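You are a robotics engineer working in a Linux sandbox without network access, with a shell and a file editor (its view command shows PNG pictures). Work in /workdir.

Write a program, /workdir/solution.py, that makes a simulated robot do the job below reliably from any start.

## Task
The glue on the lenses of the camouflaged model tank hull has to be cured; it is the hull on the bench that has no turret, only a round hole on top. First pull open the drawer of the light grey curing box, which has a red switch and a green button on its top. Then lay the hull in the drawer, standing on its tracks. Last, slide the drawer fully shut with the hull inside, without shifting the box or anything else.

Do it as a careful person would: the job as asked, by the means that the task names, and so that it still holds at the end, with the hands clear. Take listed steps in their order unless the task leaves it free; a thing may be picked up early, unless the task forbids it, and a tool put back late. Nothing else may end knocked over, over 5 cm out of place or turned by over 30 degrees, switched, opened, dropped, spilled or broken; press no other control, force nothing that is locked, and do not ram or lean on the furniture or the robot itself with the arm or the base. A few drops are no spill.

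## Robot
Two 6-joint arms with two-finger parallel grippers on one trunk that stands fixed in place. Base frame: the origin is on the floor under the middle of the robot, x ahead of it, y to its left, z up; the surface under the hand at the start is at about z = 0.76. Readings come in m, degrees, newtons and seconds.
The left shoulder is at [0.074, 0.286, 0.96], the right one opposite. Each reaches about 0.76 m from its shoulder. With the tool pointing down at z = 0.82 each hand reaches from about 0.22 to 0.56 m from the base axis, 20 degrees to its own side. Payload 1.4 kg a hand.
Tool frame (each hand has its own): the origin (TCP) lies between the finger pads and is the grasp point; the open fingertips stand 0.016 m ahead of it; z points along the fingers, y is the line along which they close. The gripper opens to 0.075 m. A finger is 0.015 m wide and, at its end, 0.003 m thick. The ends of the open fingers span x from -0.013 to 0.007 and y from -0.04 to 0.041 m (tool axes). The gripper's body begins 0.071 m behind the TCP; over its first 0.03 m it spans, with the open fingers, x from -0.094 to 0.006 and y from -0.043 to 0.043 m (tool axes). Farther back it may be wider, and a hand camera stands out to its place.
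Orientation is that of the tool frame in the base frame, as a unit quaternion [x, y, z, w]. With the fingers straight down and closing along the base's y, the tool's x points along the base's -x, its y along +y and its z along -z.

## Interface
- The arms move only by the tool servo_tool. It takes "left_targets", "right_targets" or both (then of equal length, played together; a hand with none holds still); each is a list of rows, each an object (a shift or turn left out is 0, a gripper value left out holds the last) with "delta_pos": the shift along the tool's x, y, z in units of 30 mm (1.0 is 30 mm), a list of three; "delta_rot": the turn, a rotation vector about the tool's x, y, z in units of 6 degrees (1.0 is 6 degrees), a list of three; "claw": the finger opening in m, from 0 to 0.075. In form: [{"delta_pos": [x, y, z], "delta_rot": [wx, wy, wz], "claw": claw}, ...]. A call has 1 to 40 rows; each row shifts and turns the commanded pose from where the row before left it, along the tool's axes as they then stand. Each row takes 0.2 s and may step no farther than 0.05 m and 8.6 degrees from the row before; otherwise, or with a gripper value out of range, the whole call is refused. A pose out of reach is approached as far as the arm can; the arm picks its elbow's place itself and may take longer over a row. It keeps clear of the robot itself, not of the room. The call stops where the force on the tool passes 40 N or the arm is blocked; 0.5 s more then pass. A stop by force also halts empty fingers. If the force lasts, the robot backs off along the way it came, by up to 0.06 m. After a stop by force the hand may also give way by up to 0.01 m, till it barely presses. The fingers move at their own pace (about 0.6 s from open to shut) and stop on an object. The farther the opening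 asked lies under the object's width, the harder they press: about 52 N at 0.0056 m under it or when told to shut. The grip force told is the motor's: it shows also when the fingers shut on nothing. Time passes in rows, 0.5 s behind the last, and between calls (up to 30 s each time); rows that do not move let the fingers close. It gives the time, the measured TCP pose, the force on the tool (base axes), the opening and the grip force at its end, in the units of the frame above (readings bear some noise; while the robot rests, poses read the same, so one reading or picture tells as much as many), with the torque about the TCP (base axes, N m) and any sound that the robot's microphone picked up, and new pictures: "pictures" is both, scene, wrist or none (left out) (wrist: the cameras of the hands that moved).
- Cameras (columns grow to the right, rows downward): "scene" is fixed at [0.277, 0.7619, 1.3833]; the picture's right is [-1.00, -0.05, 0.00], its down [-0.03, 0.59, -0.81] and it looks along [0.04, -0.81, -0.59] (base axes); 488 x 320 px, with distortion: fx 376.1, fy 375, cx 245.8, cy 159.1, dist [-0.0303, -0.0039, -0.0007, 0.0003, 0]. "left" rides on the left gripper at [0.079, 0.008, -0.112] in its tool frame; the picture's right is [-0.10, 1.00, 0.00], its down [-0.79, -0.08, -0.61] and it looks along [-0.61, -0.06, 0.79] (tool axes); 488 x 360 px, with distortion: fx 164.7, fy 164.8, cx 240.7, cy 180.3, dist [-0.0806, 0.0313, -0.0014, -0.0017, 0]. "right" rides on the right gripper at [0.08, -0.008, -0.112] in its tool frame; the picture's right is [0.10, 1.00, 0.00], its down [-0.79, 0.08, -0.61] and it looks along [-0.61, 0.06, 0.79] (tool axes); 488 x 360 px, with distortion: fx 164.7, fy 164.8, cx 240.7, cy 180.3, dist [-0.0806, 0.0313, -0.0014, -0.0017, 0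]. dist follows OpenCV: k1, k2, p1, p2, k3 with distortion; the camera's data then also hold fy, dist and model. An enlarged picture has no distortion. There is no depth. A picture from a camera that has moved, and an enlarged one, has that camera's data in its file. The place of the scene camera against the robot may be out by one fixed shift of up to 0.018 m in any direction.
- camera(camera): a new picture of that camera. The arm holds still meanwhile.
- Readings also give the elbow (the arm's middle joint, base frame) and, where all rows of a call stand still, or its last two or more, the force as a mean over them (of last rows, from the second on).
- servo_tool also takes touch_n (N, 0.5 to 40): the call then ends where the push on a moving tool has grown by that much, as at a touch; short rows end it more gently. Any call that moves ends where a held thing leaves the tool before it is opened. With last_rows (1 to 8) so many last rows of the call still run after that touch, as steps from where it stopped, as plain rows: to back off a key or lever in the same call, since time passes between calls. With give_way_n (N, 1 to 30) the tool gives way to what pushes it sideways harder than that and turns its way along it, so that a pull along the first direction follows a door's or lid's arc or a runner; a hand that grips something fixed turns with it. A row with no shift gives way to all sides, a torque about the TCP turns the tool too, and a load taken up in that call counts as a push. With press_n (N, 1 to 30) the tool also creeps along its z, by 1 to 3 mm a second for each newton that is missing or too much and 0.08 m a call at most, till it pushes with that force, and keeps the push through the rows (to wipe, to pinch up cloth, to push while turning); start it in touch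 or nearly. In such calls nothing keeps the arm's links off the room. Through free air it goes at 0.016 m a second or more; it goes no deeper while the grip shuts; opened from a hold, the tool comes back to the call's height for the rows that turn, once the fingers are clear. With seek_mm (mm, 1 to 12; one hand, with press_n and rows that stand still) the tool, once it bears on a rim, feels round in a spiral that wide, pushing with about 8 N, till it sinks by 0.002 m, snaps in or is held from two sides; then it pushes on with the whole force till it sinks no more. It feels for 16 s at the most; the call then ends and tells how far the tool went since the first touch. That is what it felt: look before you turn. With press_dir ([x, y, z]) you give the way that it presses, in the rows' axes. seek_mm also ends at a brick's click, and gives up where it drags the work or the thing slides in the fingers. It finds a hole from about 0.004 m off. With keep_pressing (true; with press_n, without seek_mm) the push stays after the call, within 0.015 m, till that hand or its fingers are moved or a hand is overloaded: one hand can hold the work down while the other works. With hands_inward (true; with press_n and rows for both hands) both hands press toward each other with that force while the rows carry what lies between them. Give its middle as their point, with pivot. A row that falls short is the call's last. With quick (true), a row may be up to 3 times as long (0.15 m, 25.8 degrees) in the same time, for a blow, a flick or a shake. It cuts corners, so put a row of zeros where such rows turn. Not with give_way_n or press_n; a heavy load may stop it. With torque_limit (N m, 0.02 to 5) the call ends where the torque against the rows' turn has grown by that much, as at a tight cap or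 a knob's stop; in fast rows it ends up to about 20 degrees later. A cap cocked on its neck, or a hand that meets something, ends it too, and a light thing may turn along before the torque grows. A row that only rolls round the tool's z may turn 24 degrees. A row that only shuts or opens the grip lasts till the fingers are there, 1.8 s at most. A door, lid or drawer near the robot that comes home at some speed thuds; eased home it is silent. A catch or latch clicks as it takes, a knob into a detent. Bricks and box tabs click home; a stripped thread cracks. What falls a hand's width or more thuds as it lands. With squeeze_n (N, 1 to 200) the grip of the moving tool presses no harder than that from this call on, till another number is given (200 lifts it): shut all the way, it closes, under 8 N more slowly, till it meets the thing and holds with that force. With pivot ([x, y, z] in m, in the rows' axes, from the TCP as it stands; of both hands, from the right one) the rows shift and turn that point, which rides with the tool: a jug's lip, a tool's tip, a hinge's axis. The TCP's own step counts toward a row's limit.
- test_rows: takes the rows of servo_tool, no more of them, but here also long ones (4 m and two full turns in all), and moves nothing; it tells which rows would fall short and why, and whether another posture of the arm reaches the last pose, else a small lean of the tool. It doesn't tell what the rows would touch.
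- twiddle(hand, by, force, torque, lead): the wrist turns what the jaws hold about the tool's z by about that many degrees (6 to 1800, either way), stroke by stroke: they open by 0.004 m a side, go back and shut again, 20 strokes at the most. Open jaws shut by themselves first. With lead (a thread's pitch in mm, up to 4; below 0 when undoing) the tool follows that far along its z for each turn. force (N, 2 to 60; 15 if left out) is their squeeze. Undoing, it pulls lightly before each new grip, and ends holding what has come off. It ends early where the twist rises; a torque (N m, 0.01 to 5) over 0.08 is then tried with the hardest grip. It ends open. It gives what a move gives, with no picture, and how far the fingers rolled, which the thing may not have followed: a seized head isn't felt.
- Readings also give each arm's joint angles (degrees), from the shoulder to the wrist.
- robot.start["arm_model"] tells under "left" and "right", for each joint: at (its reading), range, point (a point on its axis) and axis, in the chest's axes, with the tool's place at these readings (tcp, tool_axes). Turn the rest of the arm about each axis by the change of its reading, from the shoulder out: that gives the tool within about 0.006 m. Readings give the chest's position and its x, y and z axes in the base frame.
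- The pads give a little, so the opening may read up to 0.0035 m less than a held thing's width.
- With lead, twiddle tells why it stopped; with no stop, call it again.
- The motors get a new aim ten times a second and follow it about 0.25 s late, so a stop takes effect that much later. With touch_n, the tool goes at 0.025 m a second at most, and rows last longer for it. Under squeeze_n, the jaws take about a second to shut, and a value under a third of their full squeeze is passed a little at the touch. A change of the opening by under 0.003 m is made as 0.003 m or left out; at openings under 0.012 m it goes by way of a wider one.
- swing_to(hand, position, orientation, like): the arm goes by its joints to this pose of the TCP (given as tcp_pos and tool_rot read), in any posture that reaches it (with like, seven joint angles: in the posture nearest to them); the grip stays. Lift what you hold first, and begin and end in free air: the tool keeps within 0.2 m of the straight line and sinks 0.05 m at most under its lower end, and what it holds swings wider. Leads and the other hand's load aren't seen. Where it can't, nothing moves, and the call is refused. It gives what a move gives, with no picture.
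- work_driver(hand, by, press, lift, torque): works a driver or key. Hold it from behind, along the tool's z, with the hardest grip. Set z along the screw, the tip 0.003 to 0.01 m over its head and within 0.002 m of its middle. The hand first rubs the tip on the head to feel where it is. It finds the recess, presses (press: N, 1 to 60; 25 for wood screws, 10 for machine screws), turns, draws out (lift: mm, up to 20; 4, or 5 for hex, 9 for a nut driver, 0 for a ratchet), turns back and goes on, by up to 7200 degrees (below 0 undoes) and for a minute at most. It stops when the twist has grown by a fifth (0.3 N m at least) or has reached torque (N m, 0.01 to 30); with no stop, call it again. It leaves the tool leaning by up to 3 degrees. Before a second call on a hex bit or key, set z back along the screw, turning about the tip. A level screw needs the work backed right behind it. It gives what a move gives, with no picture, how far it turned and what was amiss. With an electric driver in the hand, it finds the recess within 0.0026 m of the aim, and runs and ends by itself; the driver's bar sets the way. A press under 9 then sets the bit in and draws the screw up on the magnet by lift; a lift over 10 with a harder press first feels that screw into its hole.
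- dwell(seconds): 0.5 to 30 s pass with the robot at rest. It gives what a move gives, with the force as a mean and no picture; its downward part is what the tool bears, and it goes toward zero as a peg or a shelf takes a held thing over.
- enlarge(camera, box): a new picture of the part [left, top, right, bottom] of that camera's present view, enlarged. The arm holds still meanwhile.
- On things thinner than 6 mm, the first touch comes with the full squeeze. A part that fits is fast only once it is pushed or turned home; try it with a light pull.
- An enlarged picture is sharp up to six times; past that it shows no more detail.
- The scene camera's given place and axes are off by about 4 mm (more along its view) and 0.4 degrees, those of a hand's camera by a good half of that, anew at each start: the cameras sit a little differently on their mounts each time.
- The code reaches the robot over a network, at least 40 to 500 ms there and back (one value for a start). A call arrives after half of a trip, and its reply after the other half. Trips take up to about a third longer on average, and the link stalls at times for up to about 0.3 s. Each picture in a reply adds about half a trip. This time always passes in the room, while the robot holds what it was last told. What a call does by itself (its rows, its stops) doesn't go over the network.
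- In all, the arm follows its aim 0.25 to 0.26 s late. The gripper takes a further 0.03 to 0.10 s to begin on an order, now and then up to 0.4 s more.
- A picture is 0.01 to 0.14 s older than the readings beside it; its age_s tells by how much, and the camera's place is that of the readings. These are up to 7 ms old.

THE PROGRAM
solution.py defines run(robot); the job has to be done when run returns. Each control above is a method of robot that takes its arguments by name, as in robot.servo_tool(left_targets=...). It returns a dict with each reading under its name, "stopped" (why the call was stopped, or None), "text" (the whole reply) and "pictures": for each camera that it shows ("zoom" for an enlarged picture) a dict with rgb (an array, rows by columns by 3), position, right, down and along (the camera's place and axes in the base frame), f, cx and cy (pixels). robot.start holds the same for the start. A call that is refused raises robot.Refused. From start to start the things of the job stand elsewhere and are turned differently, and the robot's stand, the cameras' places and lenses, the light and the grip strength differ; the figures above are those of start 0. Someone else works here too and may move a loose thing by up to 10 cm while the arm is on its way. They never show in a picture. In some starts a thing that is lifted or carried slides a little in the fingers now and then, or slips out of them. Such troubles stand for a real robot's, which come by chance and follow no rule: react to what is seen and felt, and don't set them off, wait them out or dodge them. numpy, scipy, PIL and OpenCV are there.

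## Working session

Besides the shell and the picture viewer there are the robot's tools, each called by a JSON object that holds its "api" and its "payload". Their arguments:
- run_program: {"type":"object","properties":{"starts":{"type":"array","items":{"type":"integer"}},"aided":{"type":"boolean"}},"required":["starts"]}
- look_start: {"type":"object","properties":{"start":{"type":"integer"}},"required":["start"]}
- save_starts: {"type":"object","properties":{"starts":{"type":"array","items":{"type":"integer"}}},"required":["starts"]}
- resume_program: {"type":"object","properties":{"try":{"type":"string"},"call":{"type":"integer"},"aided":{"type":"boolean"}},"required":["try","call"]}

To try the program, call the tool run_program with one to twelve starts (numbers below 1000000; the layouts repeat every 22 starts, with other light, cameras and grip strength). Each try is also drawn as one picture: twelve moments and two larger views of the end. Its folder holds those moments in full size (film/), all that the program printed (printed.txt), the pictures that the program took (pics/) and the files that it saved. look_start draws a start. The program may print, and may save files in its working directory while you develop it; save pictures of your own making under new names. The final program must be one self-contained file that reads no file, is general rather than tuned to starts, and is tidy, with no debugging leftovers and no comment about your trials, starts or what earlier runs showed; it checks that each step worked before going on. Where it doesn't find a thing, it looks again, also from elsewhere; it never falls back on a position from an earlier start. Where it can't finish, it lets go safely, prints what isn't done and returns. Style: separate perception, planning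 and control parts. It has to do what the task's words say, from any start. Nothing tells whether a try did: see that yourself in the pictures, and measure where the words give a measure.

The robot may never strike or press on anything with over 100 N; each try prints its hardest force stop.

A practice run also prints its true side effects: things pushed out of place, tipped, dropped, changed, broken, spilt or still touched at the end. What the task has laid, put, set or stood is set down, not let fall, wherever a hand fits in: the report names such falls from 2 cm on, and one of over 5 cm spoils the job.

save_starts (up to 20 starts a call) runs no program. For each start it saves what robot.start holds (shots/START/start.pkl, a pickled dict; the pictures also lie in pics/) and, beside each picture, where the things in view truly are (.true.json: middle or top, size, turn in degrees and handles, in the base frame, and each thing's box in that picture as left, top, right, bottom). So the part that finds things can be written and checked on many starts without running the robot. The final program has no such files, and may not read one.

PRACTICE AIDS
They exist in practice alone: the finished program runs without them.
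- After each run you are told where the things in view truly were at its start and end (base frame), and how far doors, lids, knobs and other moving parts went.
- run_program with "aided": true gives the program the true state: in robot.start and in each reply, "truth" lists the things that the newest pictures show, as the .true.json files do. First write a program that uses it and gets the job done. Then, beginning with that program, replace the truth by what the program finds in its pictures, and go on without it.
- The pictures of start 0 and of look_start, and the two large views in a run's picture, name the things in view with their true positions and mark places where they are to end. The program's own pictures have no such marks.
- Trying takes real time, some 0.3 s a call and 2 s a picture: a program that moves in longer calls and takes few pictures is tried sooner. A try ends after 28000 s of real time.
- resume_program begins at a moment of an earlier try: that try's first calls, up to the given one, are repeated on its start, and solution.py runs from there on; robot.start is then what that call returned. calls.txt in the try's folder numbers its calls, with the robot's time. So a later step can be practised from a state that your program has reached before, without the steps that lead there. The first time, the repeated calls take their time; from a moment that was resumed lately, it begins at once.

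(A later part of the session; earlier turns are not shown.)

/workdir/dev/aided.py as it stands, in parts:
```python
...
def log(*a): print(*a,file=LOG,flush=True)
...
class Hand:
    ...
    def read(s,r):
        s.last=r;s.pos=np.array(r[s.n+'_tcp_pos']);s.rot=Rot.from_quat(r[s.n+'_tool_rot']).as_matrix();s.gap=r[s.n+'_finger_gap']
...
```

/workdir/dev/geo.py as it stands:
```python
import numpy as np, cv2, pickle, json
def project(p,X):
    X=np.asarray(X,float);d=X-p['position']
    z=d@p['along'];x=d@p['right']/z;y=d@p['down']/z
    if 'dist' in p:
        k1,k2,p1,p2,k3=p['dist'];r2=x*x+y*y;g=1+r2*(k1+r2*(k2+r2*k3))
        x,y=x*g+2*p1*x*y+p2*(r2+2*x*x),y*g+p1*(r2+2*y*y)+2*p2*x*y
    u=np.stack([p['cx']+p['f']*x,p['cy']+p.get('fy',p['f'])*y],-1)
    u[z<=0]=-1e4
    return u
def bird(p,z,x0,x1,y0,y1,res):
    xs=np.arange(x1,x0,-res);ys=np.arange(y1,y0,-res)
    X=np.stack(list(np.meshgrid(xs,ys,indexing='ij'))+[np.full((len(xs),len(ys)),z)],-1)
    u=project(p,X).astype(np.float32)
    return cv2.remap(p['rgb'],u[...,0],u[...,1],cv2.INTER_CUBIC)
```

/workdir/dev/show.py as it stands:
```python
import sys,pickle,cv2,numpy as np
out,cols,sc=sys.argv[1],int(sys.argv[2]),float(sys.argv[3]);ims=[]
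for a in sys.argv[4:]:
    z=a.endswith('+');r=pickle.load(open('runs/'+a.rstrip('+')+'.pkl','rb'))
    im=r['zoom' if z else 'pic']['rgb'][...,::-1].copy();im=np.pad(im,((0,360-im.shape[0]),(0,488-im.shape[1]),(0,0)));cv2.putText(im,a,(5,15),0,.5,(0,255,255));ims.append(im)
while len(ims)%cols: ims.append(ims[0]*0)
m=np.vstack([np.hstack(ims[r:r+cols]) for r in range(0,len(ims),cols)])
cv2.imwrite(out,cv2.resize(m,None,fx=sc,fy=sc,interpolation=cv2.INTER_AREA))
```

```bash
cd /workdir; python dev/show.py dev/v.png 4 0.9 009_start1/S0 009_start1/L1 009_start1/R1 009_start1/R1b 009_start1/R2 009_start1/R3 009_start1/LP0 009_start1/LP1 009_start1/LPt 009_start1/LPh 009_start1/LSa 009_start1/LSc; python dev/show.py dev/v2.png 4 0.9 009_start1/RP0 009_start1/RP1 009_start1/RPt 009_start1/RPh 009_start1/RT 009_start1/RSa 009_start1/RSb 009_start1/RSc 009_start1/R8 009_start1/R9; cat runs/009_start1/log.txt | cut -c1-200
```

```text
   PIC S0 ([0.432, 0.377, 0.771], 158.0, 0) 0.0 [0.549, -0.18, 0.782]
survey     t=2.8 left [359.5 331.  998.5] err [-0.5  1.  -1.5] [0.3 1.  0.4] Fz 1.2 gap 0.0749 0.0  
   PIC L1 ([0.432, 0.377, 0.771], 158.0, 0) 0.0 [0.549, -0.18, 0.782]
survey     t=4.8 right [ 420.3 -230.4  979.2] err [ 0.3 -0.4 -0.8] [ 0.4  0.9 -0. ] Fz 1.1 gap 0.0749 0.0  
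   PIC R1 ([0.432, 0.377, 0.771], 158.0, 0) 0.0 [0.549, -0.18, 0.782]
front      t=6.5 right [ 438.7 -182.3  948.5] err [ 0.7 -2.3  2.5] [-0.1 -1.2  0.1] Fz -2.4 gap 0.0749 0.0  
   PIC R1b ([0.432, 0.377, 0.771], 158.0, 0) 0.0 [0.549, -0.18, 0.782]
over       t=10.3 right [ 446.9 -177.6  900.9] err [-1.1  2.4 -5.1] [-0.2  1.4 -0.8] Fz 0.3 gap 0.0304 0.0  
pre        t=11.5 right [ 461.3 -177.3  864.3] err [3.3 2.7 8.3] [ 0.4 -1.5  0.6] Fz 1.9 gap 0.0304 0.1  
  settle   t=12.4 right [ 458.2 -181.6  856.3] err [ 0.2 -1.6  0.3] [-0.1 -0.4  0.2] Fz 2.2 gap 0.0304 0.0  
   PIC R2 ([0.432, 0.377, 0.771], 158.0, 0) 0.0 [0.549, -0.18, 0.782]
down       t=14.8 right [ 464.6 -181.3  809. ] err [-3.4 -1.3  0. ] [-0.3  0.5  0. ] Fz 1.1 gap 0.0304 0.0  
  settle   t=15.6 right [ 465.8 -180.4  806.6] err [-2.2 -0.4 -2.4] [-0.3  0.5  0. ] Fz 1.6 gap 0.0304 0.0  
  settle   t=16.4 right [ 467.9 -179.9  808.1] err [-0.1  0.1 -0.9] [-0.1  0.1 -0.1] Fz 0.0 gap 0.0304 0.0  
claw       t=18.7 right [ 471.  -179.1  808.5] err [3.1 0.8 0.4] [ 0.1 -0.4  1.2] Fz 0.2 gap 0.0086 21.7  
claw       t=19.5 right [ 470.8 -178.9  808.4] err [-0.2  0.2 -0.1] [ 0.2  0.2 -0.3] Fz 0.7 gap 0.0137 0.0  
pull       t=23.1 right [ 354.8 -176.3  806.3] err [ 4.   2.6 -2.1] [ 0.1 -0.2 -0.8] Fz -2.4 gap 0.0137 0.3  
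pull       t=24.6 right [ 330.6 -176.1  806.6] err [1.6 0.2 0.3] [-0.  -0.2  0.2] Fz -1.4 gap 0.0137 0.5  
relax      t=25.4 right [ 331.4 -178.3  806.5] err [-5.2 -2.2 -0.1] [-0.1  0.1 -0.2] Fz -0.6 gap 0.0137 0.3  
claw       t=26.4 right [ 331.1 -178.2  807.1] err [-0.3  0.1  0.6] [-0.   0.3  0. ] Fz -0.8 gap 0.0254 0.0  
up         t=28.5 right [ 313.2 -179.7  882.1] err [-3.2 -1.4 -4.4] [-0.2  0.6 -0.1] Fz -1.9 gap 0.0254 0.0  
look       t=31.7 right [ 349.8 -139.1  981.8] err [1.8 0.9 5.8] [-0.  -0.6  0.5] Fz -2.8 gap 0.0749 0.1  
   PIC R3 ([0.432, 0.377, 0.771], 158.0, 0) 0.1372 [0.412, -0.18, 0.782]
park       t=34.2 right [ 329.5 -329.6  976.9] err [-0.5  0.4 -3.1] [ 0.1  0.2 -0.9] Fz -1.4 gap 0.0749 0.1  
above      t=36.8 left [433.3 373.5 895. ] err [ 1.3 -3.5  3. ] [-0.7 -1.  -1. ] Fz -0.7 gap 0.0749 0.1  
   PIC LP0 ([0.432, 0.377, 0.771], 158.0, 0) 0.1372 [0.412, -0.18, 0.782]
above      t=38.4 left [433.8 377.2 832.8] err [1.8 0.2 5.8] [-0.1 -0.7  0.2] Fz 3.1 gap 0.0749 0.1  
  settle   t=39.3 left [430.6 377.9 825.1] err [-1.4  0.9 -1.9] [0.1 0.5 0.3] Fz 1.4 gap 0.0749 0.0  
  settle   t=40.1 left [431.6 377.9 825.4] err [-0.4  0.9 -1.6] [0.2 0.3 0.1] Fz 0.6 gap 0.0749 0.0  
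   PIC LP1 ([0.432, 0.377, 0.771], 158.0, 0) 0.1372 [0.412, -0.18, 0.782]
down       t=41.9 left [434.7 377.1 797. ] err [2.7 0.1 3. ] [ 0.3 -0.6 -0. ] Fz 1.4 gap 0.0749 0.1  
  settle   t=42.8 left [432.4 378.2 793.1] err [ 0.4  1.2 -0.9] [ 0.2 -0.   0.2] Fz 2.9 gap 0.0749 0.0  
feel       t=45.0 left [432.5 376.8 779.7] err [ 0.5 -0.2 15.7] [-0.1  0.1  0. ] Fz 13.4 gap 0.0745 0.1  
feel       t=45.9 left [432.6 376.8 779.3] err [0.1 0.  3.6] [ 0.   0.  -0.1] Fz 16.0 gap 0.0745 0.1  
unload     t=47.3 left [432.6 376.8 781.2] err [  0.    0.  -16.1] [-0.   0.  -0.1] Fz 4.3 gap 0.0749 0.1  
raise      t=48.1 left [432.4 377.3 781.4] err [-0.2  0.5 -2.8] [-0.  -0.   0.2] Fz 2.8 gap 0.0749 0.0  
raise      t=49.0 left [432.4 377.2 781.7] err [ 0.  -0.1 -2.7] [0. 0. 0.] Fz 1.1 gap 0.0749 0.0  
raise      t=49.8 left [432.1 377.1 782.3] err [-0.3 -0.1 -2.4] [ 0.   0.  -0.2] Fz -2.3 gap 0.0749 0.1  
   PIC LPt ([0.432, 0.377, 0.771], 158.0, 0) 0.1372 [0.412, -0.18, 0.782]
claw       t=52.0 left [429.2 376.7 782. ] err [-2.9 -0.4 -0.3] [-0.2  0.9  0.1] Fz -0.1 gap 0.0499 24.2  
   PIC LPg ([0.43, 0.378, 0.772], 157.0, 1) 0.1372 [0.412, -0.18, 0.782]
lift       t=53.8 left [426.6 375.4 845.8] err [-2.6 -1.3 -6.2] [-0.4  0.6  0. ] Fz -1.8 gap 0.0499 24.4  
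   PIC LPh ([0.427, 0.378, 0.834], 157.0, 1) 0.1372 [0.412, -0.18, 0.782]
lane       t=58.2 left [316.2 326.6 850.3] err [3.2 1.2 3.3] [ 0.4 -0.7  0.1] Fz -0.1 gap 0.0499 24.4  
carry      t=62.5 left [309.2 -22.6 848.1] err [-3.8  2.4  1.1] [-0.  -0.2 -0.4] Fz -0.9 gap 0.0499 24.6  
lower      t=64.1 left [313.8 -27.9 812. ] err [ 0.8 -2.9  5. ] [-0.1 -0.1 -0.1] Fz 1.9 gap 0.0499 24.8  
  settle   t=65.0 left [312.1 -24.7 806. ] err [-0.9  0.3 -1. ] [-0.1  0.   0.1] Fz 1.2 gap 0.0499 24.7  
   PIC LSa ([0.322, -0.017, 0.791], 39.0, 2) 0.1372 [0.412, -0.18, 0.782]
feel       t=68.0 left [316.6 -28.3 784.6] err [ 3.6 -3.3 14.6] [-1.  -0.7  0.2] Fz 9.4 gap 0.0499 24.4  
feel       t=68.8 left [316.7 -28.2 784.3] err [0.1 0.1 3.7] [-0.1  0.2  0.1] Fz 11.4 gap 0.0499 24.7  
   PIC LSb ([0.327, -0.021, 0.771], 39.0, 0) 0.1372 [0.412, -0.18, 0.782]
unload     t=70.2 left [316.8 -28.6 785.4] err [  0.1  -0.4 -10.9] [ 0.  -0.  -0.1] Fz 4.5 gap 0.0499 23.9  
claw       t=71.3 left [318.5 -27.3 784.8] err [ 1.7  1.3 -0.6] [ 0.6 -0.4  0. ] Fz 3.6 gap 0.0679 0.1  
up         t=72.9 left [315.8 -21.7 838.4] err [ -2.7   5.6 -16.4] [1.5 1.1 0.3] Fz -2.1 gap 0.0679 0.1  
   PIC LSc ([0.327, -0.021, 0.771], 39.0, 0) 0.1372 [0.412, -0.18, 0.782]
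park       t=75.9 left [332.  246.1 946.3] err [ 2.  -3.9 -3.7] [-0.4  0.2 -0.4] Fz -4.6 gap 0.0679 0.1  
via        t=79.6 right [305.7 -52.1 952.1] err [-2.3 -2.1  2.1] [ 0.3 -0.1 -0. ] Fz -2.2 gap 0.0749 0.0  
above      t=81.2 right [327.5 -18.2 896.1] err [0.5 2.8 4.1] [ 0.6 -0.4 -0.2] Fz 2.6 gap 0.0749 0.0  
   PIC RP0 ([0.327, -0.021, 0.771], 39.0, 0) 0.1372 [0.412, -0.18, 0.782]
above      t=82.8 right [327.2 -19.9 828.2] err [0.2 1.1 1.2] [-0.1  0.   0.4] Fz 2.9 gap 0.0749 0.0  
   PIC RP1 ([0.327, -0.021, 0.771], 39.0, 0) 0.1372 [0.412, -0.18, 0.782]
down       t=84.9 right [326.9 -21.1 793.4] err [-0.1 -0.1 -0.6] [ 0.1 -0.   0.4] Fz 2.1 gap 0.0749 0.0  
feel       t=87.1 right [326.  -20.9 780.7] err [-1.   0.1 16.7] [-0.3 -0.3  0.1] Fz 9.4 gap 0.0749 0.0  
feel       t=87.9 right [326.2 -21.  780.3] err [ 0.2 -0.1  3.6] [0. 0. 0.] Fz 12.1 gap 0.0745 0.0  
unload     t=89.4 right [326.  -21.2 781.7] err [ -0.2  -0.2 -16.6] [0. 0. 0.] Fz 4.7 gap 0.0749 0.1  
raise      t=90.2 right [325.9 -21.3 781.8] err [-0.1 -0.1 -2.9] [0. 0. 0.] Fz 3.3 gap 0.0749 0.1  
raise      t=91.0 right [325.8 -21.7 782. ] err [-0.1 -0.4 -2.8] [-0.3 -0.  -0. ] Fz 2.3 gap 0.0749 0.0  
raise      t=91.9 right [325.6 -21.9 782.1] err [-0.2 -0.2 -2.9] [ 0.   0.1 -0. ] Fz -0.3 gap 0.0749 0.1  
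raise      t=92.7 right [324.9 -23.3 782.5] err [-0.7 -1.4 -2.6] [-0.4  0.2 -0. ] Fz -0.3 gap 0.0749 0.0  
raise      t=93.6 right [323.5 -25.4 783.3] err [-1.4 -2.1 -2.2] [-0.4  0.5 -0. ] Fz -1.6 gap 0.0749 0.1  
   PIC RPt ([0.326, -0.021, 0.771], 38.0, 0) 0.1372 [0.412, -0.18, 0.782]
claw       t=95.8 right [324.1 -25.8 783.5] err [ 0.6 -0.4  0.2] [ 0.2  0.2 -0.3] Fz -0.9 gap 0.0495 24.7  
   PIC RPg ([0.316, -0.029, 0.773], 38.0, 4) 0.1372 [0.412, -0.18, 0.782]
lift       t=97.6 right [323.  -27.9 848.4] err [-1.1 -2.1 -5.1] [-0.7  0.2 -0.1] Fz -3.0 gap 0.0495 24.1  
   PIC RPh ([0.315, -0.03, 0.837], 38.0, 3) 0.1372 [0.412, -0.18, 0.782]
higher     t=99.0 right [322.1 -29.4 879.5] err [-0.9 -1.5  1.1] [0. 0. 0.] Fz -2.5 gap 0.0495 25.1  
carry      t=101.7 right [ 429.5 -176.8  890.1] err [1.5 3.2 7.6] [ 1.1 -0.7  0.5] Fz -1.1 gap 0.0495 24.6  
   PIC RT ([0.428, -0.168, 0.881], -1.0, 2) 0.1372 [0.412, -0.18, 0.782]
carry      t=103.1 right [ 429.  -178.1  860. ] err [1.  1.9 2.5] [ 0.2 -0.1 -0.2] Fz 0.8 gap 0.0495 24.7  
lower      t=104.7 right [ 428.3 -178.6  817.5] err [0.3 1.4 0. ] [ 0.2 -0.1 -0.3] Fz 0.4 gap 0.0495 24.3  
   PIC RSa ([0.427, -0.17, 0.809], -2.0, 2) 0.1372 [0.412, -0.18, 0.782]
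feel       t=107.8 right [ 432.6 -179.5  791.1] err [ 4.6  0.5 10.6] [-0.2 -1.   0. ] Fz 6.1 gap 0.0495 24.6  
feel       t=108.6 right [ 435.3 -179.1  790.4] err [2.7 0.4 3.3] [-0.1 -0.7  0. ] Fz 8.3 gap 0.0495 25.1  
   PIC RSb ([0.434, -0.172, 0.783], -1.0, 0) 0.1303 [0.419, -0.18, 0.782]
unload     t=110.0 right [ 434.7 -180.   791.2] err [ -0.6  -0.9 -11.2] [-0.1  0.1 -0. ] Fz 3.2 gap 0.0495 24.2  
claw       t=111.0 right [ 432.6 -180.3  790.8] err [-2.1 -0.3 -0.4] [ 0.   0.5 -0. ] Fz 1.6 gap 0.0686 0.0  
up         t=112.7 right [ 425.6 -185.2  848. ] err [ -7.   -4.9 -12.8] [-1.   2.1 -0.2] Fz -2.6 gap 0.0686 0.1  
   PIC RSc ([0.429, -0.172, 0.783], -4.0, 0) 0.1314 [0.418, -0.18, 0.782]
higher     t=114.1 right [ 426.8 -185.1  876.2] err [ 1.2  0.1 -1.8] [0. 0. 0.] Fz -3.6 gap 0.0686 0.1  
over       t=115.9 right [ 324.  -177.7  903.8] err [2.6 0.6 7.3] [ 0.6 -0.2  0.1] Fz -1.1 gap 0.03 0.2  
pre        t=117.0 right [ 323.5 -174.5  861.5] err [2.1 3.8 5. ] [ 0.8 -0.8  0.3] Fz 1.8 gap 0.03 0.0  
  settle   t=117.8 right [ 320.4 -179.3  856.1] err [-1.  -1.  -0.4] [ 0.  -0.2 -0.1] Fz 3.3 gap 0.03 0.1  
   PIC R8 ([0.429, -0.172, 0.783], -4.0, 0) 0.1314 [0.418, -0.18, 0.782]
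down       t=120.2 right [ 330.7 -180.8  807.2] err [-0.7 -2.5  0.7] [-0.2  0.2 -0.3] Fz 1.3 gap 0.03 0.1  
claw       t=122.5 right [ 332.6 -180.6  806.1] err [ 1.9  0.2 -1.1] [-0.3 -0.3  1.3] Fz 2.4 gap 0.0082 46.0  
claw       t=123.5 right [ 331.7 -180.8  805.7] err [-0.9 -0.2 -0.4] [ 0.2  0.1 -0.8] Fz 0.6 gap 0.014 0.0  
push       t=127.3 right [ 448.4 -183.   800.9] err [-7.6 -2.2 -4.8] [-0.7  1.4 -0.7] Fz 1.8 gap 0.0144 0.3  
push       t=128.3 right [ 452.4 -183.2  801.2] err [-1.  -0.2  0.3] [ 0.   0.2 -0. ] Fz 0.0 gap 0.014 0.2  
push       t=129.4 right [ 457.3 -182.7  801.2] err [-0.1  0.5  0. ] [ 0.1 -0.1 -0.1] Fz -1.1 gap 0.0144 0.2  
push       t=130.4 right [ 462.3 -182.5  801.3] err [0.  0.2 0.1] [ 0.2 -0.   0. ] Fz -0.6 gap 0.014 0.2  
push       t=131.4 right [ 468.2 -182.4  801.3] err [0.9 0.1 0. ] [0. 0. 0.] Fz 0.9 gap 0.014 0.5  
push       t=132.5 right [ 474.2 -181.7  802.8] err [1.  0.7 1.5] [-0.  -0.3  0. ] Fz 2.3 gap 0.0144 0.1  ['heard: click']
relax      t=133.3 right [ 474.4 -181.1  801.6] err [ 5.2  0.6 -1.2] [ 0.2 -0.3  0.1] Fz -0.3 gap 0.014 0.1  
claw       t=134.4 right [ 472.6 -181.1  800.9] err [-1.8  0.  -0.7] [-0.1  0.4  0.1] Fz 0.8 gap 0.0261 0.0  
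up         t=136.4 right [ 457.7 -183.3  883.5] err [ 0.1 -2.2 -7.4] [-0.4  0.4  0.4] Fz -2.8 gap 0.0261 0.0  
front      t=139.8 right [ 438.6 -179.1  950.2] err [0.6 0.9 4.2] [0.1 0.  0. ] Fz 1.3 gap 0.0749 0.1  
   PIC R9 ([0.564, -0.172, 0.783], -4.0, 0) 0.0 [0.549, -0.18, 0.782]
```

View /workdir/dev/v.png

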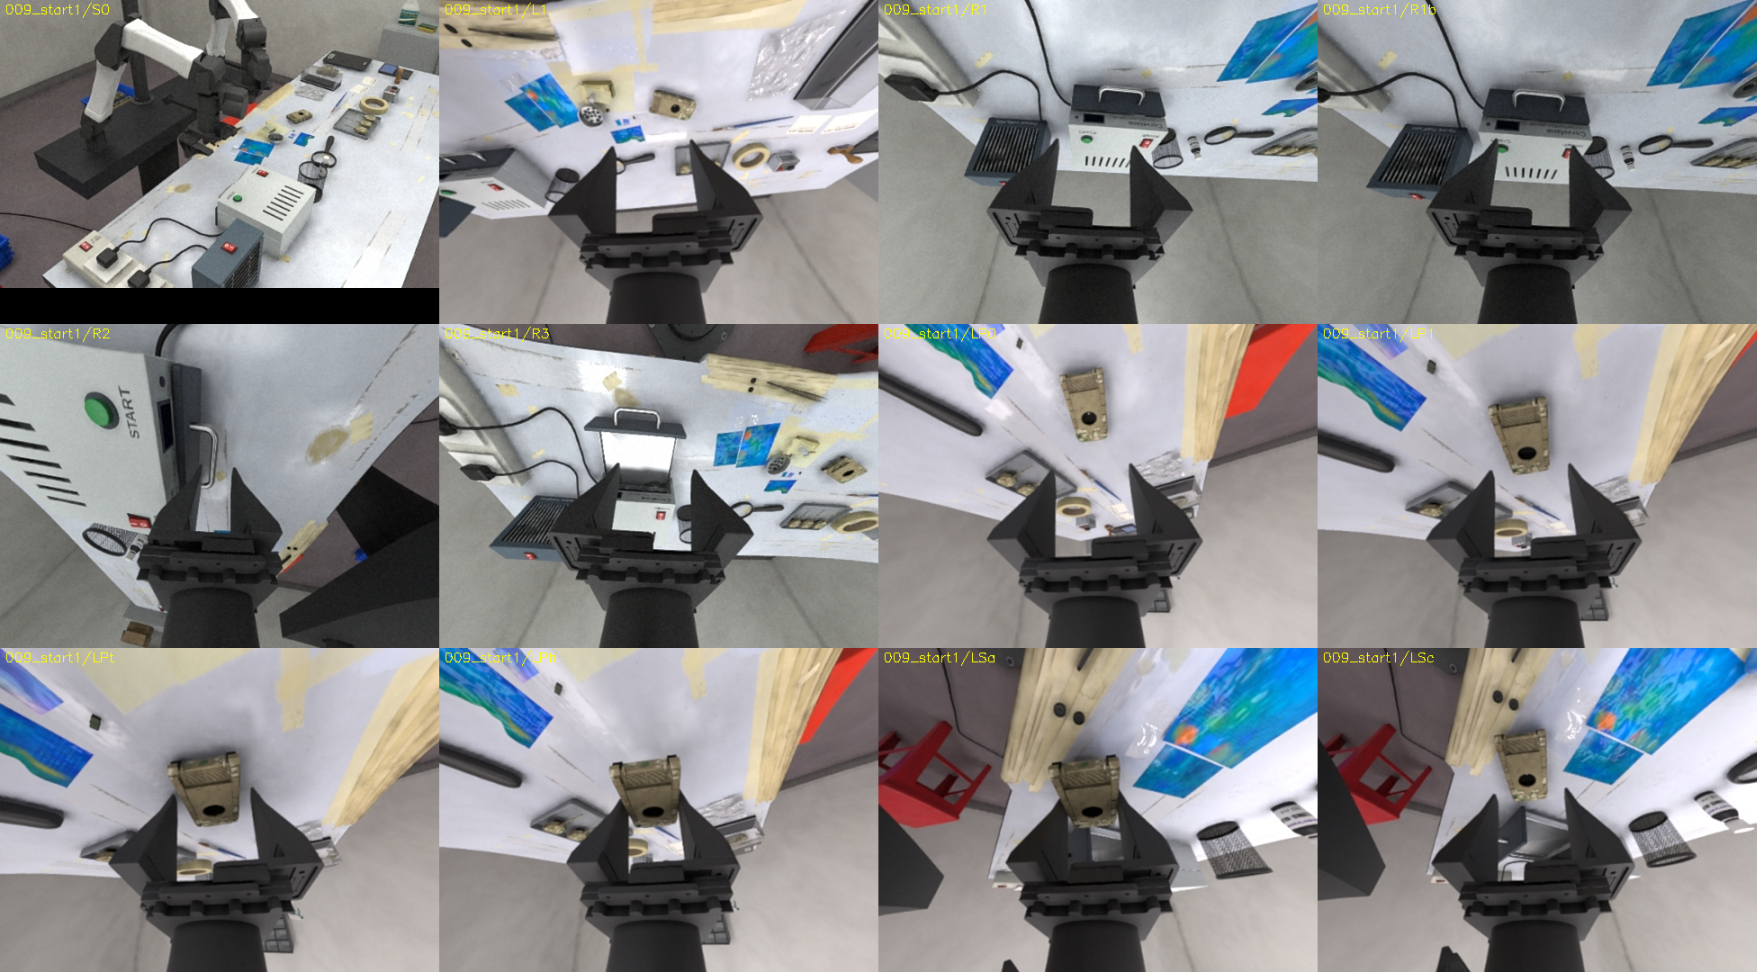

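View /workdir/dev/v2.png

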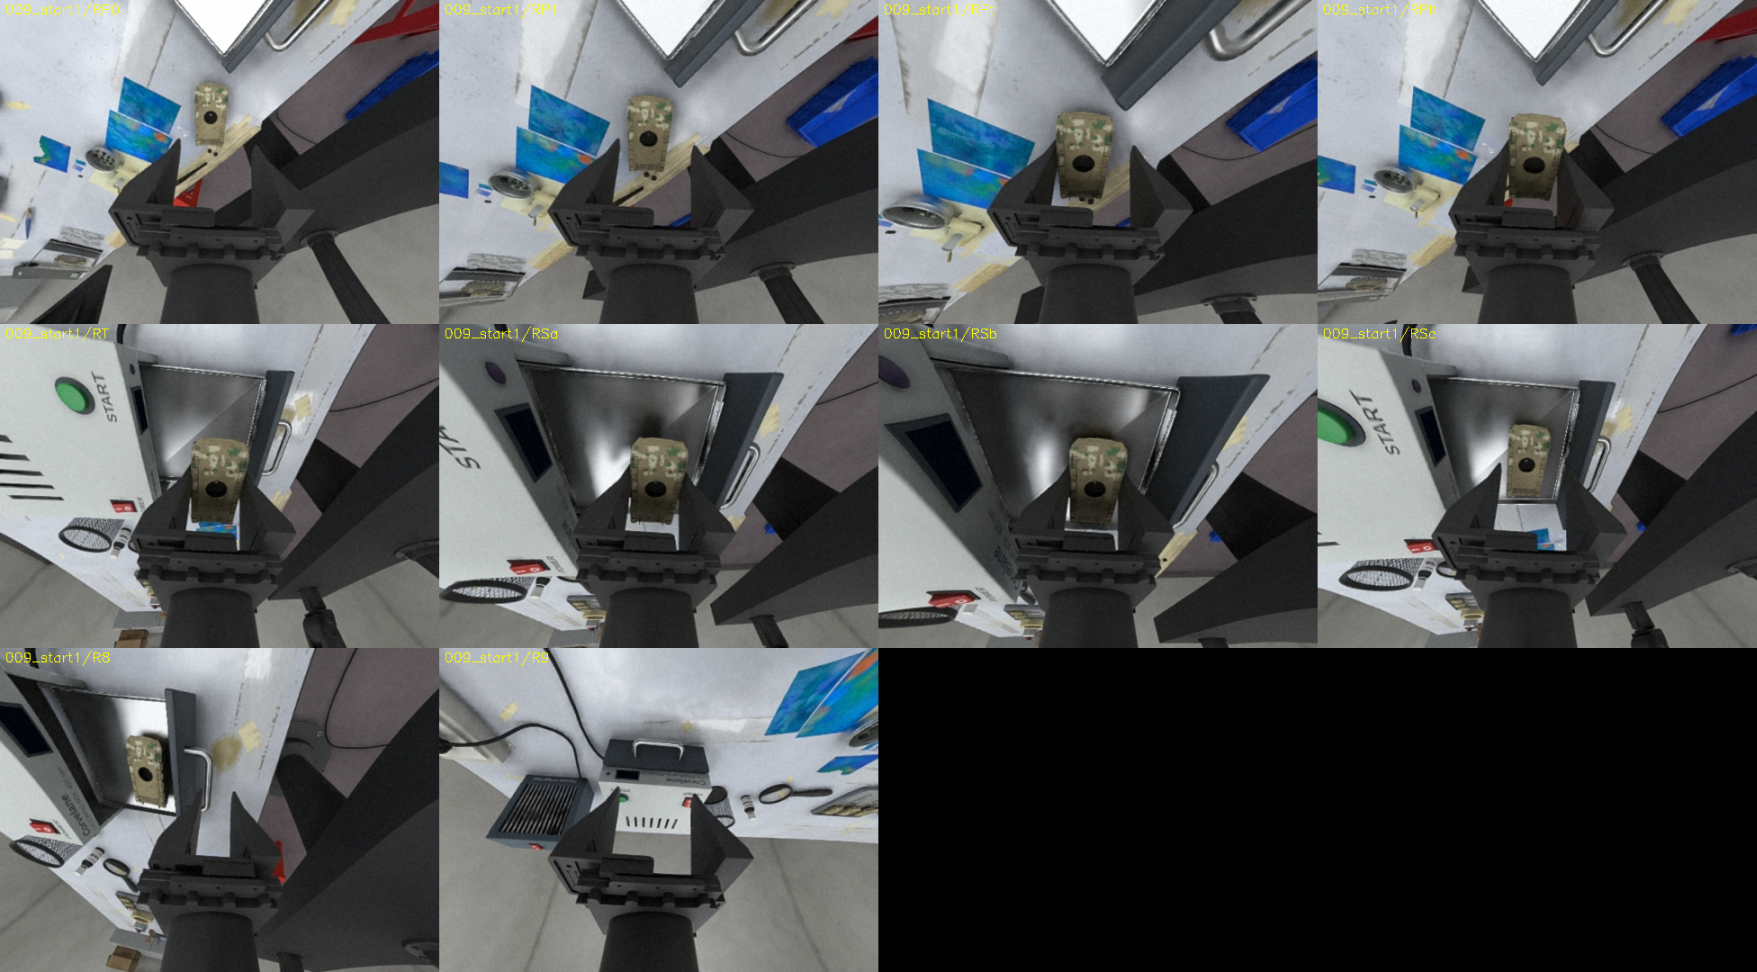

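```bash
cd /workdir; mkdir -p src; cat > dev/t5.py <<'E'
import pickle,numpy as np,cv2,glob
from scipy.spatial.transform import Rotation as Rot
import sys; sys.path.insert(0,'dev')
from geo import project
ims=[]
for n,gap in (('009_start1/R1',0.075),('009_start1/R2',0.03),('009_start1/L1',0.075),('009_start1/LPh',0.05)):
    r=pickle.load(open('runs/'+n+'.pkl','rb'));p=r['pic'];im=cv2.resize(p['rgb'][...,::-1],None,fx=2,fy=2)
    im=np.clip(255*(im/255.)**0.6,0,255).astype(np.uint8)
    for s in (-1,1):
        P=np.array([[0.008,gap/2,0.017],[-0.013,gap/2,0.017],[0.008,gap/2+0.004,0.017],[0.03,gap/2,-0.06],[0.03,gap/2+0.028,-0.06],[-0.03,gap/2,-0.06],[0.02,gap/2+0.022,-0.035]])*[1,s,1]
        u=project(p,r['pos']+P@r['rot'].T)*2
        cv2.polylines(im,[cv2.convexHull(u.astype(np.int32))],True,(0,255,0))
    P=np.array([[x,y,z] for x in (-0.03,0.032) for y in (-0.05,0.05) for z in (-0.064,-0.1)])
    u=project(p,r['pos']+P@r['rot'].T)*2
    cv2.polylines(im,[cv2.convexHull(u.astype(np.int32))],True,(0,0,255))
    ims.append(im)
    print(p['position'],r['pos'],p.keys())
cv2.imwrite('dev/v.png',np.vstack([np.hstack(ims[:2]),np.hstack(ims[2:])]))
E
python dev/t5.py; python - <<'E'
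import pickle
s=pickle.load(open('/workdir/shots/0/start.pkl','rb'))
print(s.keys()); print(s['arm_model']['left'])
E
```

```text
[ 0.2973 -0.2392  1.0379] [ 0.4203 -0.2304  0.9792] dict_keys(['position', 'right', 'down', 'along', 'f', 'cx', 'cy', 'fy', 'dist', 'model', 'age_s', 'rgb'])
[ 0.4429 -0.2619  0.9669] [ 0.4582 -0.1816  0.8563] dict_keys(['position', 'right', 'down', 'along', 'f', 'cx', 'cy', 'fy', 'dist', 'model', 'age_s', 'rgb'])
[0.2549 0.3373 1.0878] [0.3595 0.331  0.9985] dict_keys(['position', 'right', 'down', 'along', 'f', 'cx', 'cy', 'fy', 'dist', 'model', 'age_s', 'rgb'])
[0.3765 0.2705 0.9207] [0.4266 0.3754 0.8458] dict_keys(['position', 'right', 'down', 'along', 'f', 'cx', 'cy', 'fy', 'dist', 'model', 'age_s', 'rgb'])
dict_keys(['stopped', 'text', 'time', 'left_tcp_pos', 'left_tool_rot', 'left_ft_force', 'left_moment', 'left_finger_gap', 'left_finger_force', 'left_joint angles', 'left_elbow', 'right_tcp_pos', 'right_tool_rot', 'right_ft_force', 'right_moment', 'right_finger_gap', 'right_finger_force', 'right_joint angles', 'right_elbow', 'chest position', 'chest axes', 'pictures', 'arm_model'])
{'at': [44.22, 17.37, 0.0, 78.78, 83.28, 89.65, 44.1], 'range': [[-148.0, 173.0], [-88.0, 118.0], [0.0, 0.0], [2.0, 175.0], [-88.0, 88.0], [2.0, 178.0], [-118.0, 118.0]], 'point': [[0.06, 0.3, -0.0409], [0.0743, 0.286, 0.0], [0.0743, 0.286, 0.0], [0.1308, 0.2311, 0.252], [0.31, 0.0567, 0.2854], [0.3389, 0.0287, 0.2118], [0.3107, 0.0558, 0.1761]], 'axis': [[0.0, 0.0, -1.0], [0.6974, 0.7167, 0.0], [0.0, 0.0, 0.0], [0.6974, 0.7167, 0.0], [0.6974, 0.7167, 0.0], [0.7167, -0.6973, 0.0099], [-0.0029, 0.0112, 0.9999]], 'slides': [False, False, False, False, False, False, False], 'tcp': [0.267, 0.0544, 0.045], 'tool_axes': [[-1.0, 0.0021, -0.0029], [0.0021, 0.9999, -0.0112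], [0.0029, -0.0112, -0.9999]]}
```

View /workdir/dev/v.png

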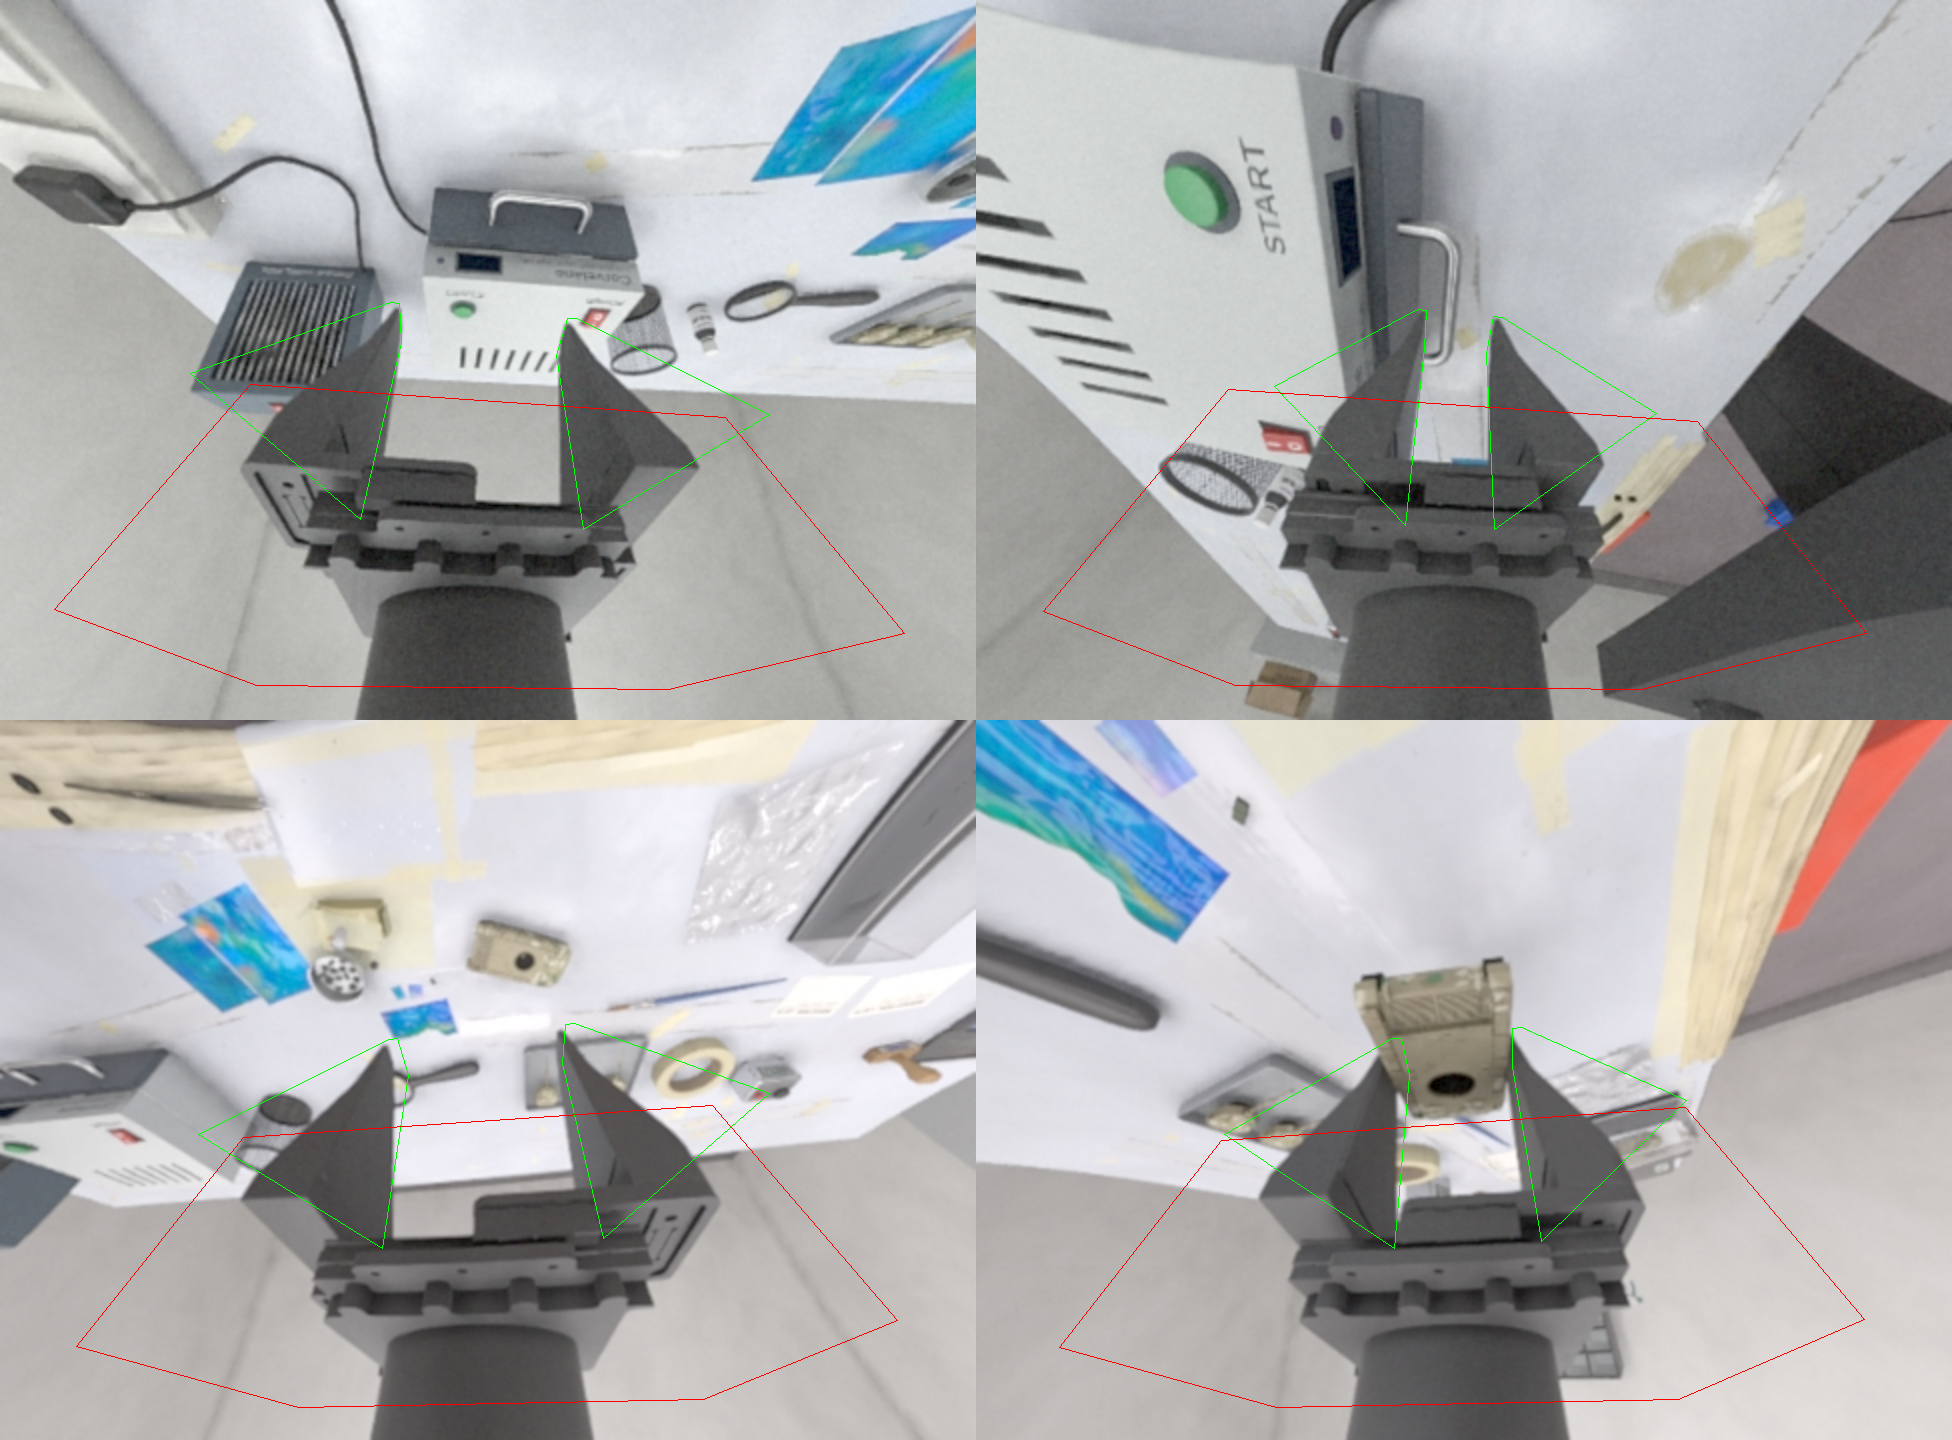

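```bash
cd /workdir; cat > src/a_head.py <<'E'
"""Cure the tank hull: open the curing box's drawer, lay the hull in it and slide it shut.

The right hand works the drawer.  Where it cannot reach the hull, the left hand first sets the
hull down on a free spot of the bench that both hands reach.
"""
from dataclasses import dataclass, replace

import cv2
import numpy as np
from scipy.optimize import least_squares
from scipy.spatial.transform import Rotation

# ---------------------------------------------------------------------------------------------
# Shapes of the things, in metres
# ---------------------------------------------------------------------------------------------

BENCH_Z = 0.76
UP = np.array([0.0, 0.0, 1.0])

# The box's frame: origin on the bench under its middle, x toward its back, z up.
BOX_HALF = 0.095
BOX_TOP = 0.105
BUTTON = np.array([-0.055, -0.060, 0.109])
SWITCH = np.array([-0.055, 0.065, 0.108])
VENTS_X, VENTS_Y, VENT_HALF = (0.020, 0.075), 0.019 * np.arange(-3, 4), 0.003
DISPLAY_Y, DISPLAY_Z = (-0.069, -0.029), (0.076, 0.098)
PANEL_X, PANEL_HALF, PANEL_Z = (-0.103, -0.095), 0.093, (0.003, 0.071)
HANDLE = np.array([-0.132, 0.0, 0.046])
HANDLE_HALF = 0.045
TRAY_HALF, TRAY_FLOOR = 0.075, 0.012

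HULL_LENGTH, HULL_WIDTH, HULL_HEIGHT = 0.104, 0.050, 0.021
HOLE_RADIUS = 0.010

FINGERS_OPEN = 0.075
FINGERTIP = 0.016


def cuboid(xs, ys, zs):
    return np.array([[x, y, z] for x in xs for y in ys for z in zs])


def turn_z(degrees):
    return Rotation.from_euler("z", degrees, degrees=True).as_matrix()


def direction(heading):
    return turn_z(heading)[:, 0]


def nearest_heading(axis, wanted):
    """Of the two headings along an axis, the one nearer to the wanted heading."""
    return wanted + (axis - wanted + 90) % 180 - 90


@dataclass(frozen=True)
class Box:
    """The curing box as one camera sees it; its tilt takes up that camera's error."""
    origin: np.ndarray
    axes: np.ndarray
    travel: float = 0.0

    def place(self, points):
        return self.origin + np.asarray(points) @ self.axes.T

    def local(self, points):
        return (np.asarray(points) - self.origin) @ self.axes

    @property
    def heading(self):
        return np.degrees(np.arctan2(self.axes[1, 0], self.axes[0, 0]))

    @property
    def handle(self):
        return self.place(HANDLE - [self.travel, 0, 0])


@dataclass(frozen=True)
class Hull:
    """The middle of the hull's deck and the heading of its long axis."""
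    top: np.ndarray
    axis: float


E
cat > src/b_perception.py <<'E'
# ---------------------------------------------------------------------------------------------
# Perception
# ---------------------------------------------------------------------------------------------

class View:
    """One picture with its camera and the pose of the hand that carries it."""

    def __init__(self, picture, tcp=None, tool=None, gap=None):
        self.eye = np.array(picture["position"], float)
        self.axes = np.array([picture["right"], picture["down"], picture["along"]], float)
        self.focal = np.array([picture["f"], picture.get("fy", picture["f"])], float)
        self.centre = np.array([picture["cx"], picture["cy"]], float)
        self.dist = np.array(picture.get("dist", np.zeros(5)), float)
        self.tcp, self.tool = tcp, tool
        rgb = cv2.GaussianBlur(np.asarray(picture["rgb"], np.float32), (0, 0), 0.7) + 6
        brightness = rgb.mean(2)
        low, high = np.percentile(brightness, [70, 95])
        white = np.median(rgb[(brightness >= low) & (brightness <= high)], 0)
        self.colour = np.log(rgb / white).astype(np.float32)
        self.light = np.log(brightness / white.mean()).astype(np.float32)
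        self.seen = np.ones(brightness.shape, np.uint8)
        if tcp is not None:
            self._hide_gripper(gap)

    def _hide_gripper(self, gap):
        finger = np.array([[0.009, -0.001, 0.018], [0.009, 0.005, 0.018], [-0.013, -0.001, 0.018],
                           [0.012, 0.031, -0.060], [0.012, -0.001, -0.060], [-0.05, 0, -0.070]])
        finger[:, 1] += gap / 2
        body = cuboid((-0.03, 0.011), (-0.052, 0.052), (-0.064, -0.15))
        for part in (finger, finger * [1, -1, 1], body):
            self.hide(self.tcp + part @ self.tool.T)

    def hide(self, corners):
        """Leave out the part of the picture that a convex body covers."""
        cv2.fillConvexPoly(self.seen, cv2.convexHull(self.project(corners).astype(np.int32)), 0)

    def project(self, points):
        local = (np.asarray(points) - self.eye) @ self.axes.T
        depth = np.maximum(local[..., 2], 0.3 * np.linalg.norm(local, axis=-1))
        x, y = local[..., 0] / depth, local[..., 1] / depth
        k1, k2, p1, p2, k3 = self.dist
        r2 = x * x + y * y
        radial = 1 + r2 * (k1 + r2 * (k2 + r2 * k3))
        bent = np.stack([x * radial + 2 * p1 * x * y + p2 * (r2 + 2 * x * x),
                         y * radial + 2 * p2 * x * y + p1 * (r2 + 2 * y * y)], -1)
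        return self.centre + self.focal * bent

    def on_level(self, pixel, z):
        """The point at height z that a pixel shows, or None if its ray runs nearly level."""
        ideal = ((np.asarray(pixel) - self.centre) / self.focal).reshape(1, 1, 2)
        ray = np.append(cv2.undistortPoints(ideal, np.eye(3), self.dist).ravel(), 1) @ self.axes
        if ray[2] > -0.15 * np.linalg.norm(ray):
            return None
        return self.eye + ray * (z - self.eye[2]) / ray[2]

    def sample(self, image, pixels):
        pixels = pixels.astype(np.float32)
        return cv2.remap(image, pixels[..., 0], pixels[..., 1], cv2.INTER_LINEAR,
                         borderMode=cv2.BORDER_REPLICATE)

    def shows(self, pixels):
        pixels = pixels.astype(np.float32)
        return cv2.remap(self.seen, pixels[..., 0], pixels[..., 1], cv2.INTER_NEAREST) > 0


class BenchMap:
    """A view redrawn from straight above, on a square grid at one height."""

    def __init__(self, view, middle, half, cell):
        steps = np.arange(-half, half + cell / 2, cell)
        x, y = np.meshgrid(middle[0] + steps, middle[1] + steps, indexing="ij")
        self.points = np.stack([x, y, np.full_like(x, middle[2])], -1)
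        self.cell = cell
        pixels = view.project(self.points)
        self.seen = view.shows(pixels)
        self.colour = view.sample(view.colour, pixels)
        self.light = view.sample(view.light, pixels)

    def mean_over(self, image, inner, outer):
        """The mean over the seen part of a ring about each cell, and how much of it is seen."""
        steps = np.arange(-int(outer / self.cell), int(outer / self.cell) + 1) * self.cell
        radius = np.hypot(*np.meshgrid(steps, steps))
        ring = ((radius >= inner) & (radius <= outer)).astype(np.float32)
        ring /= ring.sum()
        seen = self.seen.astype(np.float32)
        share = cv2.filter2D(seen, -1, ring, borderType=cv2.BORDER_CONSTANT)
        total = cv2.filter2D(image * seen, -1, ring, borderType=cv2.BORDER_CONSTANT)
        return total / np.maximum(share, 1e-3), share


def ramp(values, low, high):
    return np.clip((values - low) / (high - low), 0, 1)


def colour_spots(view, channel):
    """The pixels and areas of the spots in which one colour channel stands out."""
    others = np.delete(view.colour, channel, 2).max(2)
    mask = (view.colour[..., channel] - others > 0.25) & (view.light > -1.6)
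    mask = cv2.morphologyEx(mask.astype(np.uint8), cv2.MORPH_CLOSE, np.ones((3, 3), np.uint8))
    count, labels = cv2.connectedComponents(mask)
    spots = []
    for label in range(1, count):
        pixels = np.argwhere(labels == label)[:, ::-1]
        outline = cv2.convexHull(pixels.astype(np.int32))
        moments = cv2.moments(outline)
        if len(pixels) >= 5 and moments["m00"] > 0:
            middle = np.array([moments["m10"], moments["m01"]]) / moments["m00"]
            spots.append((middle, len(pixels)))
    return spots


def spots_on_lid(view, channel):
    """Where the spots of one colour lie that are as large as a control on the box's top."""
    found = []
    for pixel, area in colour_spots(view, channel):
        point = view.on_level(pixel, BENCH_Z + BUTTON[2])
        if point is None:
            continue
        corners = view.project(point + cuboid((-0.01, 0.01), (-0.01, 0.01), (-0.002, 0.002)))
        if 0.15 < area / cv2.contourArea(cv2.convexHull(corners.astype(np.float32))) < 2:
            found.append(point)
    return found


def find_box(view):
    """The box, roughly: a green button and a red switch on a plain light lid.  Else None."""
    span = np.linalg.norm(SWITCH - BUTTON)
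    plain = cuboid((-0.035, -0.015, 0.005), np.linspace(-0.04, 0.04, 7), (BOX_TOP,))
    best, best_error = None, 0.2 * span
    for button in spots_on_lid(view, 1):
        for switch in spots_on_lid(view, 0):
            across = switch - button
            axes = turn_z(np.degrees(np.arctan2(-across[0], across[1])))
            box = Box((button + switch) / 2 - axes @ (BUTTON + SWITCH) / 2, axes)
            lid = view.sample(view.colour, view.project(box.place(plain))[None])[0]
            is_plain = (np.ptp(lid, axis=1) < 0.22) & (lid.mean(1) > -0.55)
            error = abs(np.linalg.norm(across) - span)
            if is_plain.mean() > 0.7 and error < best_error:
                best, best_error = box, error
    return best


class BoxEdges:
    """Points on the rims of the box's dark parts: vents, display and the drawer's panel."""

    def __init__(self, eye):
        self.points, self.inward, self.along, self.on_drawer = [], [], [], []
        for y in VENTS_Y:
            self._outline(cuboid(VENTS_X, (y - VENT_HALF, y + VENT_HALF), (BOX_TOP,)), eye, False)
        if eye[0] < -BOX_HALF - 0.02:
            self._outline(cuboid((-BOX_HALF,), DISPLAY_Y, DISPLAY_Z), eye, False)

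    def _outline(self, corners, eye, on_drawer):
        pass


E
cat > dev/t6.py <<'E'
import pickle,numpy as np,cv2,glob,json,sys
exec(open('src/a_head.py').read()+open('src/b_perception.py').read())
np.set_printoptions(precision=1,suppress=True,linewidth=160)
def load(path):
    r=pickle.load(open(path,'rb'));name=path.split('/')[-1][:-4]
    gap=0.03 if name in('R2','R8') else 0.05 if name[-1] in 'ghab' and name!='R1b' or name=='RT' else 0.068 if name[-1]=='c' else 0.075
    v=View(r['pic'],r['pos'],r['rot'],gap) if r['pos'] is not None else View(r['pic'])
    v.rgb=r['pic']['rgb'];return v,r
RUNS=sorted(glob.glob('runs/00[89]*'))
if __name__=='__main__':
  for n in ('S0','R1','R1b','L1','R3','R9','LP0','RP0'):
    out=[]
    for d in RUNS:
        try: v,r=load(f'{d}/{n}.pkl')
        except FileNotFoundError: continue
        b=find_box(v);t=[x for k,x in r['T'].items() if k.endswith('curing box')][0]
        out.append('-' if b is None else f"{(b.origin[:2]-t['centre'][:2])*1000} {b.heading:.0f}")
    print(n,' | '.join(out))
  for i in range(22):
    s=pickle.load(open(f'shots/{i}/start.pkl','rb'))
    print(i,[ (k,None if (b:=find_box(View(p))) is None else (b.origin[:2]*1000,round(b.heading))) for k,p in s['pictures'].items()])
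E
python dev/t6.py
```

```text
Traceback (most recent call last):
  File "/workdir/dev/t6.py", line 16, in <module>
    b=find_box(v);t=[x for k,x in r['T'].items() if k.endswith('curing box')][0]
                    ~~~~~~~~~~~~~~~~~~~~~~~~~~~~~~~~~~~~~~~~~~~~~~~~~~~~~~~~~^^^
IndexError: list index out of range
```

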